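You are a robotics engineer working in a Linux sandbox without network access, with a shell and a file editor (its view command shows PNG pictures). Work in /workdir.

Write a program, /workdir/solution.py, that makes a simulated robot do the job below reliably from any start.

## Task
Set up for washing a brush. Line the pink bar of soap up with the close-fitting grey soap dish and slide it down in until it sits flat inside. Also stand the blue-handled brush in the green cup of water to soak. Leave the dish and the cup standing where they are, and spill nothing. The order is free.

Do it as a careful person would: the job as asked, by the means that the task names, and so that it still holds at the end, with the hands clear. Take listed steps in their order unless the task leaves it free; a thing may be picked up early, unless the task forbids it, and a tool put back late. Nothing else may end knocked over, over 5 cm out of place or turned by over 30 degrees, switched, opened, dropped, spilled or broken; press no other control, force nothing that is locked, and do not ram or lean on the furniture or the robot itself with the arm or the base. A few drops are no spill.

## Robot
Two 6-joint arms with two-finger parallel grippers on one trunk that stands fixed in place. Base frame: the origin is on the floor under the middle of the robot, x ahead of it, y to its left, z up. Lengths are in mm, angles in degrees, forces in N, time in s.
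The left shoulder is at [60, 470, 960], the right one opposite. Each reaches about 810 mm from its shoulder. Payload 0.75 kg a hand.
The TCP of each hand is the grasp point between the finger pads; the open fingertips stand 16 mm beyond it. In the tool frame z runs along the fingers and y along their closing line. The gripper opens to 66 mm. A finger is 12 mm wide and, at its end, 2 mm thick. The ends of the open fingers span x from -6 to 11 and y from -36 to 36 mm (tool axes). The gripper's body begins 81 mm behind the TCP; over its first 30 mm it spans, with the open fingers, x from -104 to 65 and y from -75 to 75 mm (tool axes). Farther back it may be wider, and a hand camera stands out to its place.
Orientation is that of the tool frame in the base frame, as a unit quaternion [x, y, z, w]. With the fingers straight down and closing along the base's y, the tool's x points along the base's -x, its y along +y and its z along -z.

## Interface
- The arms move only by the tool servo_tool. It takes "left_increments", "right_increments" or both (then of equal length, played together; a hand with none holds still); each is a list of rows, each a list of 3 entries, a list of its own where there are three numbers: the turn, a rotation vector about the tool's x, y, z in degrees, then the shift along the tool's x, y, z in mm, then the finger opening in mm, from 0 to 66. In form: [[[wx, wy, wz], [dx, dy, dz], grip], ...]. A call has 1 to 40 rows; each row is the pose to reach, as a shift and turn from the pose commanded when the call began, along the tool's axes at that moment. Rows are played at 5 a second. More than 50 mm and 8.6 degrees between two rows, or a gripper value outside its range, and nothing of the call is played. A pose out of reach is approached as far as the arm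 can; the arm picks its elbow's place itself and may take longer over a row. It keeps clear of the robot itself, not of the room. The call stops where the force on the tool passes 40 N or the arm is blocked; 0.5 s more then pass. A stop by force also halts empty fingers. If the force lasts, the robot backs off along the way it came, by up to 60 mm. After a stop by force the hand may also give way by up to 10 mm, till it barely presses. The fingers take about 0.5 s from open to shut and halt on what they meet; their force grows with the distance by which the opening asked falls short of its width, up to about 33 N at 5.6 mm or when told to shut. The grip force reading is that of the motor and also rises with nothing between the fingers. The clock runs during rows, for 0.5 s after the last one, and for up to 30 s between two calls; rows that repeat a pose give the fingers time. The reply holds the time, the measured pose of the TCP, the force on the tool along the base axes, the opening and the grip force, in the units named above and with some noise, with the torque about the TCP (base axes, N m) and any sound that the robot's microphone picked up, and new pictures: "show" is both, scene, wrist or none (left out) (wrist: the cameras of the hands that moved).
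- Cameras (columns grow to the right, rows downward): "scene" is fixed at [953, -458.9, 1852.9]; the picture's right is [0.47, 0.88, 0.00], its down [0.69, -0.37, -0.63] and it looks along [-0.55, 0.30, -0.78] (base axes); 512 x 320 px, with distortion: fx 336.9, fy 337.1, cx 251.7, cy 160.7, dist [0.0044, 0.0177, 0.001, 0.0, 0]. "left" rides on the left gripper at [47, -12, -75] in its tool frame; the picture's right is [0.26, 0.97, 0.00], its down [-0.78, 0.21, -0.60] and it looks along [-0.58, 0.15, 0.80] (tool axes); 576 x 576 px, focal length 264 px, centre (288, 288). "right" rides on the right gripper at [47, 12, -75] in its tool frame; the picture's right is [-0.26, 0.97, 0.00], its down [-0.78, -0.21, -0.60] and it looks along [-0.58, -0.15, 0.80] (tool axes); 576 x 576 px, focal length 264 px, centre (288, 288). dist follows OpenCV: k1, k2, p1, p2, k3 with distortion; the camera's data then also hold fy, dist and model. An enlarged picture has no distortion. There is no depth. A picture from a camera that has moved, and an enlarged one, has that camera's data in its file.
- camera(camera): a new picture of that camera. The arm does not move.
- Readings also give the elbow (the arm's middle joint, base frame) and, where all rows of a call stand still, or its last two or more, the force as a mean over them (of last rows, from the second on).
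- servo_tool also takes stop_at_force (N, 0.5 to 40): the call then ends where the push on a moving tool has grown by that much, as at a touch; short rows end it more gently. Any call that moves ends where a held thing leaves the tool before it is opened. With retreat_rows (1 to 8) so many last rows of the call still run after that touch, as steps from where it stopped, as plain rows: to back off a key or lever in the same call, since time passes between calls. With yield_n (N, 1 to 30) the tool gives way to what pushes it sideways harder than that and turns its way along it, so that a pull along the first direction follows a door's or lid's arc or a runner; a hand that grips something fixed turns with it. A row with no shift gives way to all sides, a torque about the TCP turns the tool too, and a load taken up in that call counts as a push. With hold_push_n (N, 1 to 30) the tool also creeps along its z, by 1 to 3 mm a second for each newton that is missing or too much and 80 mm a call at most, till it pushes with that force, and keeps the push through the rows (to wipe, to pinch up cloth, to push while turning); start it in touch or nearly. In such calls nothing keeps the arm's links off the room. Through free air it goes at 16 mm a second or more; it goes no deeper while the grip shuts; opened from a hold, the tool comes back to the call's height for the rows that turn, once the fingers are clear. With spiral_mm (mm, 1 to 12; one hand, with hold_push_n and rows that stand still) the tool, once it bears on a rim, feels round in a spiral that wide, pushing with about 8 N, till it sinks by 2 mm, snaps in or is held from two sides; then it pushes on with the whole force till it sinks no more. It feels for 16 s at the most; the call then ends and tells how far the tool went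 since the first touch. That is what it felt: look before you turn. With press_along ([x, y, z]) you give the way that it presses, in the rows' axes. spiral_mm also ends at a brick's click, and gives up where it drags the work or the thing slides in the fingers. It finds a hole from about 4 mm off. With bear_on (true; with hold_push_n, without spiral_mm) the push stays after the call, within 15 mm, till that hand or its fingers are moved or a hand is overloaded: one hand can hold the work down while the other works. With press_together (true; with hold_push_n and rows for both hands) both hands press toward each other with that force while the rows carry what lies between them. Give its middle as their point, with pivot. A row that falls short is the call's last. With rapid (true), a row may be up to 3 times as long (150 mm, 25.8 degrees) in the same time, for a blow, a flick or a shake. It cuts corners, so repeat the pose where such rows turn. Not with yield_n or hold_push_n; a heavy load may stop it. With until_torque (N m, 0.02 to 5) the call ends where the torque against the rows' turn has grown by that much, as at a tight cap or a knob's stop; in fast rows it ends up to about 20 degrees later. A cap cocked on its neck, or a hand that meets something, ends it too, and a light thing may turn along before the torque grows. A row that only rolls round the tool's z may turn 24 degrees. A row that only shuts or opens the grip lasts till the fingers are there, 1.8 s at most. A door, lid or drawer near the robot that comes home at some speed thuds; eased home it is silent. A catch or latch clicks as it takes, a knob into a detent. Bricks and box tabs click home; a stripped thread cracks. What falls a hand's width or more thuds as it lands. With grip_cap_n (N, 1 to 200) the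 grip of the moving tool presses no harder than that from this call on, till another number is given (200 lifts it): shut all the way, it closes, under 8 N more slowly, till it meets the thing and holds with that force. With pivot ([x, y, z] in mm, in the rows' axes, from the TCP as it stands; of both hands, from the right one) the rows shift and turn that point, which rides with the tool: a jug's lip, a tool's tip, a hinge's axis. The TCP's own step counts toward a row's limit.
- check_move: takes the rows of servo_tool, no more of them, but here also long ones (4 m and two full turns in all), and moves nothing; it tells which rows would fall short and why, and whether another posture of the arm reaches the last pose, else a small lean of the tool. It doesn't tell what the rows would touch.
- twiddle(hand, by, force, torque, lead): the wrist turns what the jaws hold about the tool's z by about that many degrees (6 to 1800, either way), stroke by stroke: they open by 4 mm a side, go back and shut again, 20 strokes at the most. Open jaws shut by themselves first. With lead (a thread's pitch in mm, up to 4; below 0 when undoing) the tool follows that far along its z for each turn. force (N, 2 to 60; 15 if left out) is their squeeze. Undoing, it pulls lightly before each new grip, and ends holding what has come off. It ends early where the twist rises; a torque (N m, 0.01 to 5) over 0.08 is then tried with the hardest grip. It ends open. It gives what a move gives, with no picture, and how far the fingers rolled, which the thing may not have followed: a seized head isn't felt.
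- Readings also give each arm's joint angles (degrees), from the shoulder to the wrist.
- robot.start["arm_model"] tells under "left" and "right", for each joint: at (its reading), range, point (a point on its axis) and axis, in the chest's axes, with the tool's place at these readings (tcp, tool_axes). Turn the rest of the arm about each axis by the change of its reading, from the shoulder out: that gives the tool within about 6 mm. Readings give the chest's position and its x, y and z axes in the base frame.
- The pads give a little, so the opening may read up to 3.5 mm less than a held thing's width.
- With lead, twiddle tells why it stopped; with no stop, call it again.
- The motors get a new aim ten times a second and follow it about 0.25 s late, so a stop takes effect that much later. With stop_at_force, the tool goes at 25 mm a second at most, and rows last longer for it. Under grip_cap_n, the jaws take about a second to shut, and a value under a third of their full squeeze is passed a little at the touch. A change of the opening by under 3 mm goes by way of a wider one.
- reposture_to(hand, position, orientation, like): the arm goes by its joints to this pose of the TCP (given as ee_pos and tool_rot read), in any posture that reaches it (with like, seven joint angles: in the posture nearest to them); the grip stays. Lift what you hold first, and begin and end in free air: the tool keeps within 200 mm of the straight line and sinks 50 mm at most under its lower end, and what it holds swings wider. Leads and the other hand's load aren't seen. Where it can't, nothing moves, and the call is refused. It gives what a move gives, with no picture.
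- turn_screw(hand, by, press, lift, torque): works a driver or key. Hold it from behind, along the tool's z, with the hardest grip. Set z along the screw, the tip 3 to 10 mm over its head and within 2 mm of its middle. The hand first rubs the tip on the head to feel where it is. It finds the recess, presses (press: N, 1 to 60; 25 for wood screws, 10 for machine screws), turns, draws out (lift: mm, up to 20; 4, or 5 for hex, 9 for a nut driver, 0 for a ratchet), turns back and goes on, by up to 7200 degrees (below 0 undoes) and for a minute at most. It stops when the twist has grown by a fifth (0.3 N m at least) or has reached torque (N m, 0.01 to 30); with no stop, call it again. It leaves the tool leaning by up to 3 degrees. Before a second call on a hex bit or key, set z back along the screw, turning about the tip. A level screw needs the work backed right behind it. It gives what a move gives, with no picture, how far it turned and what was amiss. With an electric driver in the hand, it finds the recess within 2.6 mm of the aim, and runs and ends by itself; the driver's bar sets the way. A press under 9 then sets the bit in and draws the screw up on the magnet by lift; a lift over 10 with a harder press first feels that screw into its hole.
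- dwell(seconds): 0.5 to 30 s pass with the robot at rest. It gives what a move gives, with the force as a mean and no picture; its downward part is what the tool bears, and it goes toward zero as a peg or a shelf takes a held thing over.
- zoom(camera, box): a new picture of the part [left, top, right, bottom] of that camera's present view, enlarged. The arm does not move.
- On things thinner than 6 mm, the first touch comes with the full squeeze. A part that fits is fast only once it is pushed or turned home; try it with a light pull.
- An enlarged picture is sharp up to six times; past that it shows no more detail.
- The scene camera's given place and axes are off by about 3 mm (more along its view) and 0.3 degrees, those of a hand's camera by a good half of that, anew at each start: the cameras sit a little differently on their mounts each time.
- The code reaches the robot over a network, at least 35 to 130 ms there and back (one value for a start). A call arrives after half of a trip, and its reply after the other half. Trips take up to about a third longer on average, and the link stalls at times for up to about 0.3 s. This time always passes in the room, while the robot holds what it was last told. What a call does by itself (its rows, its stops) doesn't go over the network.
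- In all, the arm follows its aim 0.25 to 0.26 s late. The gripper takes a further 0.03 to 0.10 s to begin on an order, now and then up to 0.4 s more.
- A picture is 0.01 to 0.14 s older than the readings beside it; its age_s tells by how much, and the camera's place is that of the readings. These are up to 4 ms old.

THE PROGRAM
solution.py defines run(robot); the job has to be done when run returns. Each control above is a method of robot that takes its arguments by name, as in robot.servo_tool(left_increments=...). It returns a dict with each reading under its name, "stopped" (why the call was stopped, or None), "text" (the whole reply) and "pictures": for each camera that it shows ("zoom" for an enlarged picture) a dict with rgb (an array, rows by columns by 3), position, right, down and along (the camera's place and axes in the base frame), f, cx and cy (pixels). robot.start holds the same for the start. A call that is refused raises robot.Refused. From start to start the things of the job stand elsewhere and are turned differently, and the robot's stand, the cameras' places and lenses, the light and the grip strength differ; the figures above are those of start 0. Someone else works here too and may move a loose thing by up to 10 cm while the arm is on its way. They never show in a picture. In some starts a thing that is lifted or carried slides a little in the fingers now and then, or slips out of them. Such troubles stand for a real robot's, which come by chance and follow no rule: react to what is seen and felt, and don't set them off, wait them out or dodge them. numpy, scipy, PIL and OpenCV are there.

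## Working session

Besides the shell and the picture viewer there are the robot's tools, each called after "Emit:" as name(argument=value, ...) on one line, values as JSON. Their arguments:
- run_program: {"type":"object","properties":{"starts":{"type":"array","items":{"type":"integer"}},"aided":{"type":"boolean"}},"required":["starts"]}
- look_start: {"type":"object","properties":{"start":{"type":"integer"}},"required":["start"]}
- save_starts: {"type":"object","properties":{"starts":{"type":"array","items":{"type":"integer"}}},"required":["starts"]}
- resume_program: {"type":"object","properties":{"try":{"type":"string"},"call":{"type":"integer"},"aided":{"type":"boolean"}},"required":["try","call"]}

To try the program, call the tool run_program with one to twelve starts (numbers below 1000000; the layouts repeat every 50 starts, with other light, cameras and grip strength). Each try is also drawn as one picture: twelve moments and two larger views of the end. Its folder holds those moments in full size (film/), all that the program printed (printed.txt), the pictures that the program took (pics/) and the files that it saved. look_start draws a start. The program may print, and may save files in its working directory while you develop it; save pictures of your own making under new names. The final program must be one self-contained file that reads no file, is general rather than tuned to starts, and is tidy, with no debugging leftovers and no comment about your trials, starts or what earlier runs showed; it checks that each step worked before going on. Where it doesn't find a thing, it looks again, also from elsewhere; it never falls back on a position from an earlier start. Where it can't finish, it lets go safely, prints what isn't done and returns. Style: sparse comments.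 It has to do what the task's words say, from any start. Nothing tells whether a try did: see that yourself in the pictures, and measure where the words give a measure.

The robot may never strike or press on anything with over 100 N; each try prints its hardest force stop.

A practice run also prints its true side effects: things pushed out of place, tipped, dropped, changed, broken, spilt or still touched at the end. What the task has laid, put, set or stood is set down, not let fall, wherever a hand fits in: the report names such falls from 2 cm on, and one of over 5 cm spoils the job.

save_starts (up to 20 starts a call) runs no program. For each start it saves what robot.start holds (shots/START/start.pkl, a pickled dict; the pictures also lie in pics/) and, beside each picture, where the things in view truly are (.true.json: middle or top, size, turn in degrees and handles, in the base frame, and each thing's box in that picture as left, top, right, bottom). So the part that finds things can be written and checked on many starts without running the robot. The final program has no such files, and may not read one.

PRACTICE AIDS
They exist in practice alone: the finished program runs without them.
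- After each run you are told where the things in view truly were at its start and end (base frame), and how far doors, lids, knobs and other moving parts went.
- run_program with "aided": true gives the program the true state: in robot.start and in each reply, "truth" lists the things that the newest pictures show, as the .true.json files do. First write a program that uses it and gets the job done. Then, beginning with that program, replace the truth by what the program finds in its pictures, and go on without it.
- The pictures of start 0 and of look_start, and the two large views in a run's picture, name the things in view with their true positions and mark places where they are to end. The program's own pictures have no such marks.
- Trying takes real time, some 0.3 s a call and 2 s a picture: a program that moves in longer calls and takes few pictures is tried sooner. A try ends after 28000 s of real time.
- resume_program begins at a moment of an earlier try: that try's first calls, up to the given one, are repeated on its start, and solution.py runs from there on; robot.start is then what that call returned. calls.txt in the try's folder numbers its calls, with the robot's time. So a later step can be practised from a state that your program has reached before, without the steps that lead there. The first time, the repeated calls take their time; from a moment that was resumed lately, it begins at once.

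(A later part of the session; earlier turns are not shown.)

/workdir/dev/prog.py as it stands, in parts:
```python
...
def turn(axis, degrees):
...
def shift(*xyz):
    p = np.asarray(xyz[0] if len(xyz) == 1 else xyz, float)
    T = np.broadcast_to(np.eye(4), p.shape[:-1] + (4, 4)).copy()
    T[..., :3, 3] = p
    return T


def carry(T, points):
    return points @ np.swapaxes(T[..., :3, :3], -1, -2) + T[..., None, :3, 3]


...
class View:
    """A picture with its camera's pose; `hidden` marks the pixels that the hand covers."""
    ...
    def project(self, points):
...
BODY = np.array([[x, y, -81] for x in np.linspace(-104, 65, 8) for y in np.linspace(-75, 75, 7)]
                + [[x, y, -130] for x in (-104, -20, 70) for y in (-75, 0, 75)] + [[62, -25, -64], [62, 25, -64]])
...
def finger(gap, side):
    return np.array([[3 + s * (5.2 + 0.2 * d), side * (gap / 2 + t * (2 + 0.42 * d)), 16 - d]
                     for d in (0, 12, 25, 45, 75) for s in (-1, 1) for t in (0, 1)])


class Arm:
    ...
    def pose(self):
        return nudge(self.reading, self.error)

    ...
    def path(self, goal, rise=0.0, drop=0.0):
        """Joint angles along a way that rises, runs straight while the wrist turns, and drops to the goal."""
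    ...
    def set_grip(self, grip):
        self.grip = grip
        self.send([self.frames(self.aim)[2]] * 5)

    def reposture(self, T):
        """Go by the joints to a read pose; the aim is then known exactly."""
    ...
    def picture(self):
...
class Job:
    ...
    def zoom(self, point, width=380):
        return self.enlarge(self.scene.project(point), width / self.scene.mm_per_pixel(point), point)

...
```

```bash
            floor = points[..., 2] - TABLE + (20 if radius < 0 else 0)
            distances = [walls, floor] + [thing.distance(points) for thing in obstacles]
            least = np.minimum(least, np.min(distances, axis=(0, -1)) - radius)
        return least

    def strain(self, arm, poses, thing, left_out, rise):
        """How awkward it is to come down to each tool pose."""
        flat = poses.reshape(-1, 4, 4)
        total = np.zeros(len(flat))
        for share in (0, 0.33, 0.67, 1):
            usable = np.isfinite(total)
            q, lean = arm.solve(shift(share * rise * UP - arm.error[3:]) @ flat[usable])
            lean = lean / (1 + 2 * share)
            slack = np.minimum(q - JOINT_LIMITS[0], JOINT_LIMITS[1] - q)[:, [0, 1, 3, 4, 5]].min(1)
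            room = np.full(len(q), -1.0)
            fits = (lean < 16) & (slack > 3)
            room[fits] = self.clearance(arm, q[fits], thing.opening, self.others(thing, *left_out))
            cost = excess(lean, 3.5) + excess(55 - q[:, 2], 20) + excess(20 - slack, 10) + excess(25 - room, 12)
            total[usable] = np.maximum(total[usable], np.where(room > 0, cost, np.inf))
        return total.reshape(poses.shape[:-2])

    def home_strain(self, arm, thing, grasps):
        left_out = [self.dish] if thing is self.soap else []
        return self.strain(arm, thing.homes()[:, None] @ grasps, thing, left_out, thing.stages[0])

    def rests(self, thing):
        """Poses on the bare table where the thing can be laid."""
        places = np.array(list(product(range(280, 600, 35), range(-420, 421, 40), [TABLE + thing.rest])))
        poses = (shift(places)[:, None] @ turn("z", np.arange(0, 360, 20))).reshape(-1, 4, 4)
        points = carry(poses, thing.hull)
        room = np.min([self.map.room(points) + 12] + [other.distance(points) for other in self.others(thing)],
                      axis=(0, -1))
        return poses[room > min(35, np.percentile(room, 95))]

    def onward(self, thing, rests):
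        """The least strain of taking the thing home from each of the rests."""
        return np.min([self.strain(arm, rests[:, None] @ thing.grasps, thing, [], 60)
                       + self.grasp_strain(thing) + self.home_strain(arm, thing, thing.grasps).min(0)
                       for arm in self.arms], axis=(0, 2))

    @staticmethod
    def grasp_strain(thing):
        tilts = np.degrees(np.arcsin(-thing.grasps[:, 2, 0]))
        return ((tilts - thing.best_tilt) / 22) ** 2

    def choose_grasp(self, thing):
        left_out = [self.dish] if thing is self.soap and self.leeway(thing) is LOOSE else []
        taking = np.array([self.strain(arm, thing.pose @ thing.grasps, thing, left_out, 70) for arm in self.arms])
        taking += self.grasp_strain(thing)
        cost = taking + [self.home_strain(arm, thing, thing.grasps).min(0) for arm in self.arms]
        if cost.min() > DETOUR:
            rests = self.rests(thing)
            onward = self.onward(thing, rests)[:, None]
            laying = [(self.strain(arm, rests[:, None] @ thing.grasps, thing, [], 60) + onward).min(0)
                      for arm in self.arms]
            cost = np.minimum(cost, taking + laying + DETOUR)
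        if np.isinf(cost.min()):
            raise Setback("it cannot be reached")
        a, g = np.unravel_index(cost.argmin(), cost.shape)
        return self.arms[a], thing.grasps[g]

    def choose_rest(self, arm, thing, onward=True):
        rests = self.rests(thing)
        cost = self.strain(arm, rests @ arm.grasp, thing, [], 60)
        cost += norm(rests[:, :3, 3] - arm.pose[:3, 3], axis=1) / 400
        if onward:
            cost += self.onward(thing, rests)
        return rests[cost.argmin()], cost.min()

    # ------------------------------------------------------------ moving

    def travel(self, arm, T):
        """Go to the true pose T by the lowest way that keeps clear of everything."""
        goal = arm.joints_for(T)
        carried = carry(inv(arm.grasp), arm.load.hull) if arm.load else None
        best, most = None, -np.inf
        for rise, drop in sorted(product((0, 25, 60, 110, 170, 240), (0, 25, 60, 110, 170)), key=sum):
            path = arm.path(goal, rise, drop)
            room = self.clearance(arm, path, arm.gap, self.others(), carried)
            spare = min(room.min() - min(room[0], room[-1], 35), room[20:-20].min() - (22 if arm.load else 35))
            if spare > most:
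                best, most = path, spare
            if spare > -2:
                break
        arm.follow(best)
        arm.settle(goal, within=5)

    def back_off(self, arm):
        """Rise out of the work, opening the fingers if they hold nothing."""
        if arm.load is None and arm.grip < 30:
            arm.set_grip(44)
        lowest = carry(arm.pose @ inv(arm.grasp), arm.load.hull)[:, 2].min() if arm.load else arm.pose[2, 3] - 16
        height = (110 if arm.load is self.brush else 50) + TABLE - lowest
        if height > 5:
            arm.move(raised(arm.pose, height))

    def park(self, arm):
        T = shift(300, 470 * arm.side, 1160) @ turn("y", 180)
        if norm(arm.reading[:3, 3] - T[:3, 3]) > 40:
            if arm.reading[2, 3] < 1100 or abs(arm.q[3]) > 30:
                self.travel(arm, nudge(T, arm.error))
            arm.reposture(T)
        if arm.grip != 66:
            arm.set_grip(66)

    def descend(self, arm, sight, stages, within):
        """Come down in stages, looking and correcting at each; `sight` tells the pose to reach."""
        goal = sight()
        for height in stages:
            for _ in range(3):
                arm.move(raised(goal, height))
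                goal = sight()
                if norm((arm.pose - goal)[:2] @ [3, 0, 10, 1]) < within:
                    break
        return goal

    # ------------------------------------------------------------ handling

    def track(self, thing, views, leeway):
        T, support, visible = thing.fit(views, thing.pose, leeway)
        if support < 0.5 and visible > 0.2:
            raise Setback(f"the {thing.name} is not where it was")
        if visible > 0.2:
            thing.pose = T

    def pick(self, thing):
        arm, grasp = self.choose_grasp(thing)

        def sight():
            wrist, located = self.hand_view(arm)
            views = [wrist, self.zoom(thing.pose[:3, 3])] if located else [wrist]
            self.track(thing, views, self.leeway(thing) if located else LOOSE * [0.3, 0.3, 1, 1, 1, 1])
            return thing.pose @ grasp

        self.travel(arm, raised(thing.pose @ grasp, 85))
        sight()
        if thing.opening < 66:
            arm.set_grip(thing.opening)
        arm.move(raised(thing.pose @ grasp, 45))
        goal = self.descend(arm, sight, (thing.rest + 18,), 2.5)
        arm.move(goal, step=8, touching=True)
        sight()
        arm.set_grip(0)
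        if not thing.widths[0] < arm.gap < thing.widths[1]:
            arm.set_grip(thing.opening)
            raise Setback("the fingers missed it")
        arm.load, arm.grasp = thing, inv(thing.pose) @ arm.pose
        arm.move(raised(arm.pose, 48))
        return arm

    def look_at_load(self, arm):
        """Measure how the load sits in the fingers; returns views in which it is masked."""
        thing = arm.load
        wrist, located = self.hand_view(arm)
        guess = arm.pose @ inv(arm.grasp)
        scene = self.zoom(guess[:3, 3] + guess[:3, 0] * (thing is self.brush) * 90, 520)
        views = [wrist] if thing is self.soap else [scene] + [wrist] * located
        T, support, visible = thing.fit(views, guess, GRIPPED, reaches=(16, 10, 6, 3, 2, 1.5))
        if support > 0.35:
            arm.grasp = inv(T) @ arm.pose
        thing.pose = arm.pose @ inv(arm.grasp)
        for view in (wrist, scene):
            view.hide(carry(thing.pose, thing.points))
        return [scene, wrist] if located else views

    def release(self, arm, goal):
        thing = arm.load
        arm.move(goal, step=5, touching=True)
        thing.pose, arm.load = arm.pose @ inv(arm.grasp), None
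        arm.set_grip(thing.parting)
        if abs(thing.pose[2, 0]) > 0.7:
            arm.move(arm.pose @ shift(0, 0, -70))
        else:
            arm.move(raised(arm.pose, 65))

    def lay_down(self, arm, rest):
        def sight():
            self.look_at_load(arm)
            return rest @ arm.grasp

        self.travel(arm, raised(rest @ arm.grasp, 50))
        self.release(arm, self.descend(arm, sight, (15,), 8))

    def place(self, arm):
        thing = arm.load
        self.look_at_load(arm)
        self.find(thing.holder)
        cost = self.home_strain(arm, thing, arm.grasp[None])[:, 0]
        if cost.min() > DETOUR:
            rest, other_cost = self.choose_rest(arm, thing)
            if other_cost + DETOUR < cost.min():
                return self.lay_down(arm, rest)
        if np.isinf(cost.min()):
            raise Setback(f"the {thing.holder.name} cannot be reached")

        def sight():
            self.track(thing.holder, self.look_at_load(arm), LYING)
            return thing.homes()[cost.argmin()] @ arm.grasp

        self.travel(arm, raised(thing.homes()[cost.argmin()] @ arm.grasp, thing.stages[0]))
        self.release(arm, self.descend(arm, sight, thing.stages[1:], 2 if thing is self.soap else 5))
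        wrist, located = self.hand_view(arm)
        self.at_home(thing, [self.zoom(thing.pose[:3, 3])] + [wrist] * located)

    def survey(self):
        """With the hands out of the way, find everything; returns the things that are not home yet."""
        for arm in self.arms:
            self.park(arm)
        views = [] if self.map.weight.any() else self.sweep()
        for holder in (self.dish, self.cup):
            self.find(holder, views)
        left = [thing for thing in (self.soap, self.brush)
                if not self.at_home(thing, [self.zoom(thing.homes()[:, :3, 3].mean(0))])]
        for thing in left:
            self.find(thing, views)
        return left

    def work(self):
        left = [self.soap, self.brush]
        for _ in range(ROUNDS):
            try:
                arm = next((arm for arm in self.arms if arm.load), None)
                if arm is None:
                    left = self.survey()
                    if not left:
                        break
                    arm = self.pick(left[0])
                self.place(arm)
            except Setback as setback:
                print(f"Trying again: {setback}.")
                for arm in self.arms:
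                    self.back_off(arm)
        return left


DETOUR, ROUNDS = 6.0, 8


def run(robot):
    left = Job(robot).work()
    for thing in left:
        print(f"Not done: the {thing.name} is not in the {thing.holder.name}.")
    if not left:
        print("Done: the soap lies in the dish and the brush stands in the cup.")
E
cat > dev/wrap.py <<'E'


# ================= DEV ONLY
import pickle, time, traceback
np.set_printoptions(precision=1, suppress=True, linewidth=200, floatmode='fixed')
class Spy:
    def __init__(s, robot):
        s._r = robot; s.start = robot.start; s.Refused = robot.Refused; s.log = [('start', {}, s.pack(robot.start))]
    def pack(s, r):
        r = dict(r)
        r['pictures'] = {k: dict(p, rgb=cv2.imencode('.png', p['rgb'])[1]) for k, p in r.get('pictures', {}).items()}
        return r
    def __getattr__(s, name):
        def f(**k):
            try: r = getattr(s._r, name)(**k)
            except s.Refused as e:
                s.log.append((name, k, str(e))); raise
            if not getattr(s._r, 'replay', 0): s.log.append((name, k, s.pack(r)))
            N[0] += 1
            if r.get('stopped'): print('   STOPPED', N[0], r['stopped'])
            LAST.update({a: b for a, b in r.items() if a != 'pictures'})
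            return r
        return f
N = [0]; LAST = {}; QUIET = [0]; HOOK = []
def pose_s(T):
    return f"{T[:3,3]} yaw {heading(T[:3,0]):.1f} pitch {np.degrees(np.arcsin(np.clip(-T[2,0],-1,1))):.1f} roll {np.degrees(np.arcsin(np.clip(T[2,1],-1,1))):.1f}"
def patch(cls, name, after):
    orig = getattr(cls, name)
    def f(s, *a, **k):
        t0 = time.time(); r = orig(s, *a, **k); after(s, r, time.time() - t0, *a, **k); return r
    setattr(cls, name, f)
_det = Thing.detect
def det(s, view):
    QUIET[0] += 1
    try: r = _det(s, view)
    finally: QUIET[0] -= 1
    if r: print(f'   #{N[0]} detect {s.name}', [(round(float(m), 2), T[:2, 3].round().tolist(), round(heading(T[:3, 0]))) for m, T in r])
    for h in HOOK: h('detect', s, [view], [T for m, T in r])
    return r
Thing.detect = det
def a_fit(s, r, dt, views, guess, *a, **k):
    if QUIET[0]: return
    print(f'   #{N[0]} fit {s.name} v{len(views)} sup {r[1]:.2f} vis {r[2]:.2f} {pose_s(r[0])} d {change_between(np.eye(4), inv(guess) @ r[0])}')
    for h in HOOK: h('fit', s, views, [r[0]])
patch(Thing, 'fit', a_fit)
patch(Job, 'hand_view', lambda s, r, dt, arm: print(f'   #{N[0]} hand {arm.name} located {r[1]} err {arm.error} mount {arm.mount[:3,3]} at {arm.pose[:3,3]} {dt:.1f}s'))
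def a_follow(s, r, dt, path, *a, **k):
    print(f'   #{N[0]} t{LAST["clock"]} follow {s.name} miss {change_between(s.frames(path[-1])[2], s.reading)} lag {np.array2string(s.q - s.aim, precision=2)} q {s.q} F {norm(LAST[s.name + "_wrist_force"]):.0f} gap {s.gap}')
patch(Arm, 'follow', a_follow)
patch(Arm, 'set_grip', lambda s, r, dt, g: print(f'   #{N[0]} grip {s.name} {g} gap {s.gap} force {LAST[s.name + "_finger_force"]}'))
patch(Job, 'choose_grasp', lambda s, r, dt, th: print(f'#{N[0]} GRASP {th.name} {r[0].name} tilt {np.degrees(np.arcsin(-r[1][2,0])):.0f} at {pose_s(th.pose)} {dt:.1f}s'))
patch(Job, 'choose_rest', lambda s, r, dt, *a, **k: print(f'#{N[0]} REST {pose_s(r[0])} cost {r[1]:.1f} {dt:.1f}s'))
patch(Job, 'pick', lambda s, r, dt, th: print(f'#{N[0]} PICKED {th.name} gap {r.gap}'))
patch(Job, 'look_at_load', lambda s, r, dt, arm: print(f'   #{N[0]} inhand {pose_s(turn("y",180) @ inv(arm.grasp))}'))
patch(Job, 'release', lambda s, r, dt, *a: print(f'#{N[0]} RELEASED'))
patch(Job, 'at_home', lambda s, r, dt, th, v: print(f'#{N[0]} HOME? {th.name} {r}', pose_s(inv(th.holder.pose) @ th.pose) if th.pose is not None else ''))
_run = run
def run(robot):
    spy = Spy(robot); t0 = time.process_time()
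    try: _run(spy)
    except Exception: print(traceback.format_exc())
    finally:
        print('cpu', round(time.process_time() - t0), 'calls', N[0])
        if not getattr(robot, 'replay', 0): pickle.dump(spy.log, open('log.pkl', 'wb'))
E
cat > build.sh <<'E'
#!/bin/sh
cd /workdir
cat src/*.py > dev/prog.py
if [ "$1" = final ]; then cp dev/prog.py solution.py; else cat dev/prog.py dev/wrap.py > solution.py; fi
E
chmod +x build.sh; ./build.sh; wc -l dev/prog.py
cat > dev/t4.py <<'E'
import sys,pickle,time; sys.path.insert(0,'dev'); sys.path.insert(0,'.')
from prog import *
from lay import layout
np.set_printoptions(precision=0,suppress=True,linewidth=200,floatmode='fixed')
class R: pass
for i in map(int,sys.argv[1:]) if sys.argv[1:] else range(50):
    r=R(); r.start=pickle.load(open(f'shots/{i}/start.pkl','rb')); J=Job(r); L=layout(i)
    J.map.weight[(J.map.grid[...,0]>np.min([L[k][0][0] for k in L])-60)&(J.map.grid[...,0]<640)]=1
    for th in J.things:
        p,y=L[th.name]; th.pose=shift(p[0],p[1],TABLE+th.rest)@turn('z',y)@shift(-20*(th.name=='brush'),0,0)
    out=f'{i:2d}'
    for th in (J.soap,J.brush):
        t0=time.time()
        try: arm,g=J.choose_grasp(th)
        except Setback as e: out+=f' | {th.name} {e}'; continue
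        c=J.home_strain(arm,th,g[None])[:,0]; q,lean=arm.solve(th.pose@g); q2,l2=arm.solve(th.homes()[c.argmin()]@g)
        out+=f' | {th.name} {arm.name[0]} tilt {np.degrees(np.arcsin(-g[2,0])):3.0f} pick {J.strain(arm,(th.pose@g)[None],th,[],70)[0]:4.1f} lean {lean:2.0f} home {c.min():4.1f} lean {l2:2.0f} {q2[2:]} {time.time()-t0:.1f}s'
        if th is J.soap: th.pose=th.homes()[0]
    print(out)
E
python dev/t4.py
```

```text
/dev/vda        252G  1.7G   80G   2% /
1127 dev/prog.py
 0 | soap r tilt  -5 pick  0.0 lean  0 home  0.0 lean  0 [79. -1. 76. -8.] 0.0s | brush it cannot be reached
 1 | soap r tilt -10 pick  0.0 lean  0 home  1.4 lean  1 [36. 10. 89. 92.] 0.0s | brush l tilt  10 pick  0.0 lean  0 home  0.0 lean  0 [118.  81.  46.  71.] 0.1s
 2 | soap r tilt  15 pick  0.0 lean  0 home  0.2 lean  0 [52.  1. 67. -2.] 0.0s | brush l tilt -20 pick  2.2 lean  0 home  1.6 lean  0 [ 98. 111.  70.  45.] 0.1s
 3 | soap r tilt -30 pick  0.0 lean  0 home  1.1 lean  0 [ 43.  23.  64. 129.] 0.0s | brush l tilt  30 pick  0.2 lean  0 home  0.0 lean  0 [ 90. -43.  77. -82.] 0.1s
 4 | soap r tilt -35 pick  0.4 lean  0 home  2.0 lean  1 [  36.  -30.   65. -120.] 0.0s | brush it cannot be reached
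 5 | soap r tilt  15 pick  0.0 lean  0 home  0.0 lean  0 [ 60.   3.  64. -10.] 0.0s | brush l tilt  15 pick  0.3 lean  0 home  0.0 lean  0 [  83.  -60.   41. -101.] 0.1s
 6 | soap r tilt -30 pick  0.0 lean  0 home  0.7 lean  0 [  46.  -17.   57. -145.] 0.0s | brush l tilt -15 pick  3.9 lean  0 home  0.6 lean  0 [ 113. -107.   70.  -43.] 0.1s
 7 | soap r tilt -10 pick  0.0 lean  0 home  1.1 lean  0 [ 37. -10.  88. -97.] 0.0s | brush l tilt  20 pick  0.0 lean  0 home  0.0 lean  0 [ 80. -54.  70. -86.] 0.1s
 8 | soap r tilt -35 pick  0.4 lean  0 home  1.8 lean  0 [ 36.  22.  58. 140.] 0.0s | brush it cannot be reached
 9 | soap r tilt  -5 pick  0.0 lean  0 home  0.0 lean  0 [  83.   -3.   65. -147.] 0.0s | brush l tilt -20 pick  1.7 lean  1 home  1.6 lean  0 [ 83. 100.  79.  56.] 0.1s
10 | soap r tilt  -5 pick  0.0 lean  0 home  0.0 lean  0 [ 83.  -5.  69. -95.] 0.0s | brush l tilt  10 pick  0.0 lean  0 home  0.0 lean  0 [ 82. -66.  72. -76.] 0.1s
11 | soap it cannot be reached | brush l tilt -10 pick  4.0 lean  5 home  0.2 lean  0 [73. 95. 59. 67.] 0.0s
12 | soap r tilt -20 pick  0.0 lean  0 home  0.0 lean  0 [  59.  -16.   65. -127.] 0.0s | brush l tilt -20 pick  2.7 lean  0 home  1.6 lean  0 [ 87. -90.  93. -55.] 0.7s
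13 | soap r tilt -30 pick  0.0 lean  0 home  1.7 lean  0 [ 36.  22.  66. 132.] 0.0s | brush l tilt  10 pick  0.0 lean  0 home  0.0 lean  0 [129.  82.  47.  68.] 0.1s
14 | soap r tilt   5 pick  0.0 lean  0 home  0.1 lean  0 [ 55.   1.  77. -10.] 0.0s | brush r tilt   5 pick  0.0 lean  0 home  1.1 lean  0 [ 55.  52.  23. 122.] 0.1s
15 | soap r tilt -15 pick  0.0 lean  0 home  1.3 lean  0 [ 36.  14.  85. 109.] 0.0s | brush l tilt   0 pick  0.5 lean  0 home  0.0 lean  0 [ 133. -118.   38.  -44.] 0.1s
16 | soap r tilt -10 pick  0.0 lean  0 home  0.0 lean  0 [ 61.   6.  71. 142.] 0.0s | brush l tilt  10 pick  0.0 lean  0 home  0.0 lean  0 [ 81. -68.  64. -81.] 0.1s
17 | soap r tilt   0 pick  0.0 lean  0 home  0.1 lean  0 [54. -0. 82. 13.] 0.0s | brush r tilt  30 pick  2.3 lean  2 home  inf lean 90 [ 31. 180.  10. -94.] 2.4s
18 | soap r tilt -30 pick  0.1 lean  0 home  1.9 lean  2 [ 36.  26.  69. 121.] 0.0s | brush it cannot be reached
19 | soap r tilt  20 pick  0.0 lean  0 home  0.0 lean  0 [58. -6. 60. 18.] 0.0s | brush l tilt  10 pick  0.0 lean  0 home  0.0 lean  0 [ 80. -60.  90. -68.] 0.1s
20 | soap r tilt -10 pick  0.0 lean  0 home  0.3 lean  0 [51. 10. 83. 90.] 0.0s | brush l tilt  10 pick  0.0 lean  0 home  0.0 lean  0 [ 81. -67.  68. -79.] 0.1s
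21 | soap r tilt -30 pick  0.0 lean  0 home  6.9 lean  8 [ 36. -31.  75. -96.] 4.3s | brush l tilt  20 pick  0.6 lean  0 home  0.6 lean  0 [ 69.  33.  34. 137.] 0.0s
22 | soap r tilt -20 pick  0.0 lean  0 home  0.4 lean  0 [  50.  -18.   74. -115.] 0.0s | brush l tilt -15 pick  2.3 lean  3 home  0.6 lean  0 [ 94.  79. 100.  53.] 0.1s
23 | soap r tilt -15 pick  0.0 lean  0 home  inf lean 18 [  36.  -16.   67. -101.] 4.1s | brush l tilt   0 pick  0.2 lean  0 home  0.0 lean  0 [ 102. -106.   34.  -59.] 0.1s
24 | soap r tilt  20 pick  0.0 lean  0 home  0.4 lean  0 [ 50.   4.  63. -12.] 0.0s | brush l tilt  10 pick  0.0 lean  0 home  0.0 lean  0 [ 79. -65.  73. -77.] 0.1s
25 | soap r tilt  -5 pick  0.0 lean  0 home  0.0 lean  0 [78.  5. 72. 83.] 0.0s | brush l tilt  10 pick  0.2 lean  0 home  0.0 lean  0 [119.  84.  40.  72.] 0.1s
26 | soap r tilt -10 pick  0.0 lean  0 home  0.1 lean  0 [  69.   -5.   66. -154.] 0.0s | brush l tilt  10 pick  0.0 lean  0 home  0.0 lean  0 [94. 75. 37. 86.] 0.1s
27 | soap r tilt -30 pick  0.0 lean  0 home  1.7 lean  1 [ 36.  19.  63. 140.] 0.0s | brush l tilt -15 pick  2.3 lean  2 home  0.6 lean  0 [ 123. -124.   61.  -33.] 0.1s
28 | soap r tilt  -5 pick  0.0 lean  0 home  0.0 lean  0 [ 64.   4.  75. 119.] 0.0s | brush l tilt -15 pick  1.3 lean  0 home  0.6 lean  0 [ 115. -135.   52.  -30.] 0.1s
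29 | soap r tilt -25 pick  0.0 lean  0 home  inf lean 44 [36. 31. 38. 87.] 7.7s | brush l tilt  -5 pick  1.5 lean  1 home  0.0 lean  0 [ 125. -109.   53.  -45.] 0.1s
30 | soap r tilt   0 pick  0.0 lean  0 home  0.0 lean  0 [58. -0. 80.  2.] 0.0s | brush l tilt  25 pick  1.1 lean  0 home  0.0 lean  0 [ 83. -49.  63. -95.] 0.1s
31 | soap r tilt  -5 pick  0.0 lean  0 home  0.0 lean  0 [65.  5. 77. 90.] 0.0s | brush l tilt  -5 pick  0.4 lean  0 home  0.0 lean  0 [93. 83. 76. 61.] 0.1s
32 | soap r tilt -15 pick  0.0 lean  0 home  0.2 lean  0 [  53.  -14.   76. -112.] 0.0s | brush l tilt  10 pick  0.0 lean  0 home  0.0 lean  0 [ 80. -66.  73. -77.] 0.1s
33 | soap r tilt -35 pick  0.4 lean  0 home  3.3 lean  4 [ 36.  34.  69. 108.] 0.0s | brush l tilt  10 pick  0.0 lean  0 home  0.0 lean  0 [ 77.  65.  32. 101.] 0.0s
34 | soap r tilt  -5 pick  0.0 lean  0 home  0.0 lean  0 [59. -1. 85. -6.] 0.0s | brush l tilt  10 pick  0.0 lean  0 home  0.0 lean  0 [ 78. -68.  49. -90.] 0.1s
35 | soap r tilt -25 pick  0.3 lean  0 home 16.6 lean 14 [ 36. -26.  73. -92.] 5.4s | brush l tilt   5 pick  0.4 lean  0 home  0.0 lean  0 [117.  97.  37.  63.] 0.1s
36 | soap r tilt -35 pick  0.4 lean  0 home  5.2 lean  6 [ 36.  34.  67. 109.] 7.4s | brush l tilt -10 pick  0.0 lean  0 home  0.2 lean  0 [ 90. -81.  89. -58.] 0.1s
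37 | soap r tilt  25 pick  0.0 lean  0 home  2.4 lean  3 [ 36. -24.  77.  71.] 0.0s | brush l tilt  10 pick  0.0 lean  0 home  0.0 lean  0 [ 83. -61.  88. -68.] 0.1s
38 | soap r tilt -10 pick  0.0 lean  0 home  0.0 lean  0 [ 59.   5.  71. 148.] 0.0s | brush l tilt  40 pick  2.5 lean  0 home  0.0 lean  0 [ 84.  22.  55. 136.] 0.1s
39 | soap r tilt -30 pick  0.0 lean  0 home  0.6 lean  0 [ 47.  28.  70. 110.] 0.0s | brush l tilt -10 pick  0.4 lean  0 home  0.2 lean  0 [89. 90. 75. 60.] 0.1s
40 | soap r tilt -20 pick  0.0 lean  0 home  1.6 lean  1 [ 36.  19.  80. 111.] 0.0s | brush l tilt   0 pick  0.0 lean  0 home  0.0 lean  0 [71. 87. 31. 83.] 0.0s
41 | soap r tilt -20 pick  0.0 lean  0 home  0.3 lean  0 [ 51.  19.  75. 107.] 0.0s | brush l tilt  10 pick  0.0 lean  0 home  0.0 lean  0 [100. -60.  87. -61.] 0.0s
42 | soap r tilt  -5 pick  0.0 lean  0 home  inf lean 19 [36.  5. 70. 92.] 8.9s | brush l tilt  10 pick  0.0 lean  0 home  0.0 lean  0 [ 79. -68.  57. -85.] 0.1s
43 | soap r tilt -20 pick  0.1 lean  0 home  0.0 lean  0 [  91.  -21.   55. -112.] 0.0s | brush l tilt   0 pick  0.0 lean  0 home  0.0 lean  0 [112. -78.  76. -56.] 0.1s
44 | soap r tilt  -5 pick  0.0 lean  0 home  0.0 lean  0 [ 63.   4.  74. 131.] 0.0s | brush l tilt -20 pick  3.6 lean  0 home  1.6 lean  0 [104.  86.  97.  46.] 3.3s
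45 | soap r tilt  -5 pick  0.0 lean  0 home  0.0 lean  0 [69.  5. 76. 74.] 0.0s | brush l tilt  10 pick  0.0 lean  0 home  0.0 lean  0 [ 79. -66.  71. -78.] 0.1s
46 | soap r tilt -25 pick  0.0 lean  0 home  0.2 lean  0 [  52.  -15.   60. -144.] 0.0s | brush l tilt  20 pick  0.4 lean  0 home  0.0 lean  0 [ 83. -55.  58. -94.] 0.1s
47 | soap r tilt -10 pick  0.0 lean  0 home  0.0 lean  0 [ 58.   9.  74. 122.] 0.0s | brush l tilt  25 pick  0.1 lean  0 home  0.0 lean  0 [  81.  -46.   53. -108.] 0.1s
48 | soap r tilt  30 pick 11.6 lean 11 home  2.1 lean  2 [ 36. -22.  64.  48.] 1.5s | brush it cannot be reached
49 | soap r tilt  15 pick  0.0 lean  0 home  0.1 lean  0 [56.  1. 66. -2.] 0.0s | brush it cannot be reached
```

```bash
cd /workdir; cat > dev/e3.py <<'E'


import pickle
def run(robot):
    J=Job(robot); arm=J.arms[1]; out=[]
    cam=J.scene.pose
    p=np.array([450,-330,1130.])
    for R in (turn('y',180), turn('y',180)@turn('z',70), turn('y',95), turn('z',-50)@turn('y',100),turn('z',50)@turn('y',100)@turn('z',90)):
        arm.reposture(shift(p)@R)
        for g in (66,20):
            arm.set_grip(g)
            v=J.zoom((arm.pose@shift(0,0,-100))[:3,3],520)
            out.append((v,arm.pose,arm.gap,arm.q,arm.picture()))
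    pickle.dump([[ (x.__dict__ if isinstance(x,View) else x) for x in o] for o in out],open('hand.pkl','wb'))
E
cat dev/prog.py dev/e3.py > solution.py
```

```text
(no output)
```

Emit:
run_program(starts=[10])

```text
start 10: the program ran to its end; ended at 32 s after 35 calls; force stops 0; side effects: none; picture: runs/007_start10/film.png
truly, at the start (base frame, mm): brush soap middle [394.0, -358.0, 875.0], turned 84.0 degrees; soap dish top [437.0, -177.0, 870.0], turned 137.0 degrees; blue flat brush middle [364.0, 51.0, 866.0], turned -71.0 degrees; mixing cup middle [522.0, 223.0, 910.0], turned -81.0 degrees; blue flat brush bristles middle [398.0, -49.0, 864.0], turned to 0.4 degrees (shut 0.0, open 55.0); soap dish middle [437.0, -177.0, 872.0], turned 137.0 degrees
truly, at the end (base frame, mm): brush soap middle [394.0, -358.0, 875.0], turned 84.0 degrees; soap dish top [437.0, -177.0, 870.0], turned 137.0 degrees; blue flat brush middle [364.0, 51.0, 866.0], turned -71.0 degrees; mixing cup middle [522.0, 223.0, 910.0], turned -81.0 degrees; soap dish middle [437.0, -177.0, 872.0], turned 137.0 degrees; blue flat brush bristles middle [398.0, -49.0, 864.0], turned to 0.4 degrees (shut 0.0, open 55.0); clear plastic wrapper middle [748.0, -266.0, 871.0], its own corners [[740.0, -158.0, 860.0], [651.0, -315.0, 863.0], [757.0, -374.0, 860.0], [845.0, -221.0, 860.0]], 87% lying open
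truly, parts that move: blue flat brush bristles turns from 0 (shut) to 55 (open) degrees: 0.4 at the start, 0.4 to 0.4 on the way, 0.4 at the end; wide flat brush bristles turns from 0 (shut) to 55 (open) degrees: 0.6 at the start, 0.6 to 0.6 on the way, 0.6 at the end
```

```bash
cd /workdir; cat runs/007_start10/printed.txt; cat > dev/t5.py <<'E'
import sys,pickle; sys.path.insert(0,'dev')
from prog import *
D=pickle.load(open('runs/007_start10/hand.pkl','rb'))
def mk(d):
    v=View.__new__(View); v.__dict__=d; return v
ims=[];ws=[]
for k,(v,T,gap,q,w) in enumerate(D):
    v=mk(v); w=mk(w)
    im=cv2.resize((255*(v.rgb/255)**0.55).astype(np.uint8),None,fx=1.5,fy=1.5,interpolation=cv2.INTER_CUBIC)
    for P,c in ((BODY,(255,0,0)),(np.vstack([finger(gap,1),finger(gap,-1)]),(0,255,0))):
        for u in v.project(carry(T,P)): cv2.circle(im,tuple(((u+.5)*1.5).round().astype(int).tolist()),1,c,-1)
    ims.append(im)
    im=(255*(w.rgb/255)**0.6).astype(np.uint8)
    cv2.drawContours(im,cv2.findContours(w.hidden,cv2.RETR_LIST,cv2.CHAIN_APPROX_NONE)[0],-1,(0,255,0),1); ws.append(im)
cv2.imwrite('v.png',np.vstack([np.hstack([ims[a],ims[b]]) for a,b in ((0,1),(2,4),(6,8))])[...,::-1])
cv2.imwrite('w.png',np.vstack([np.hstack(ws[:3]),np.hstack(ws[3:6])])[...,::-1])
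E
python dev/t5.py
```

```text
(no output)
```

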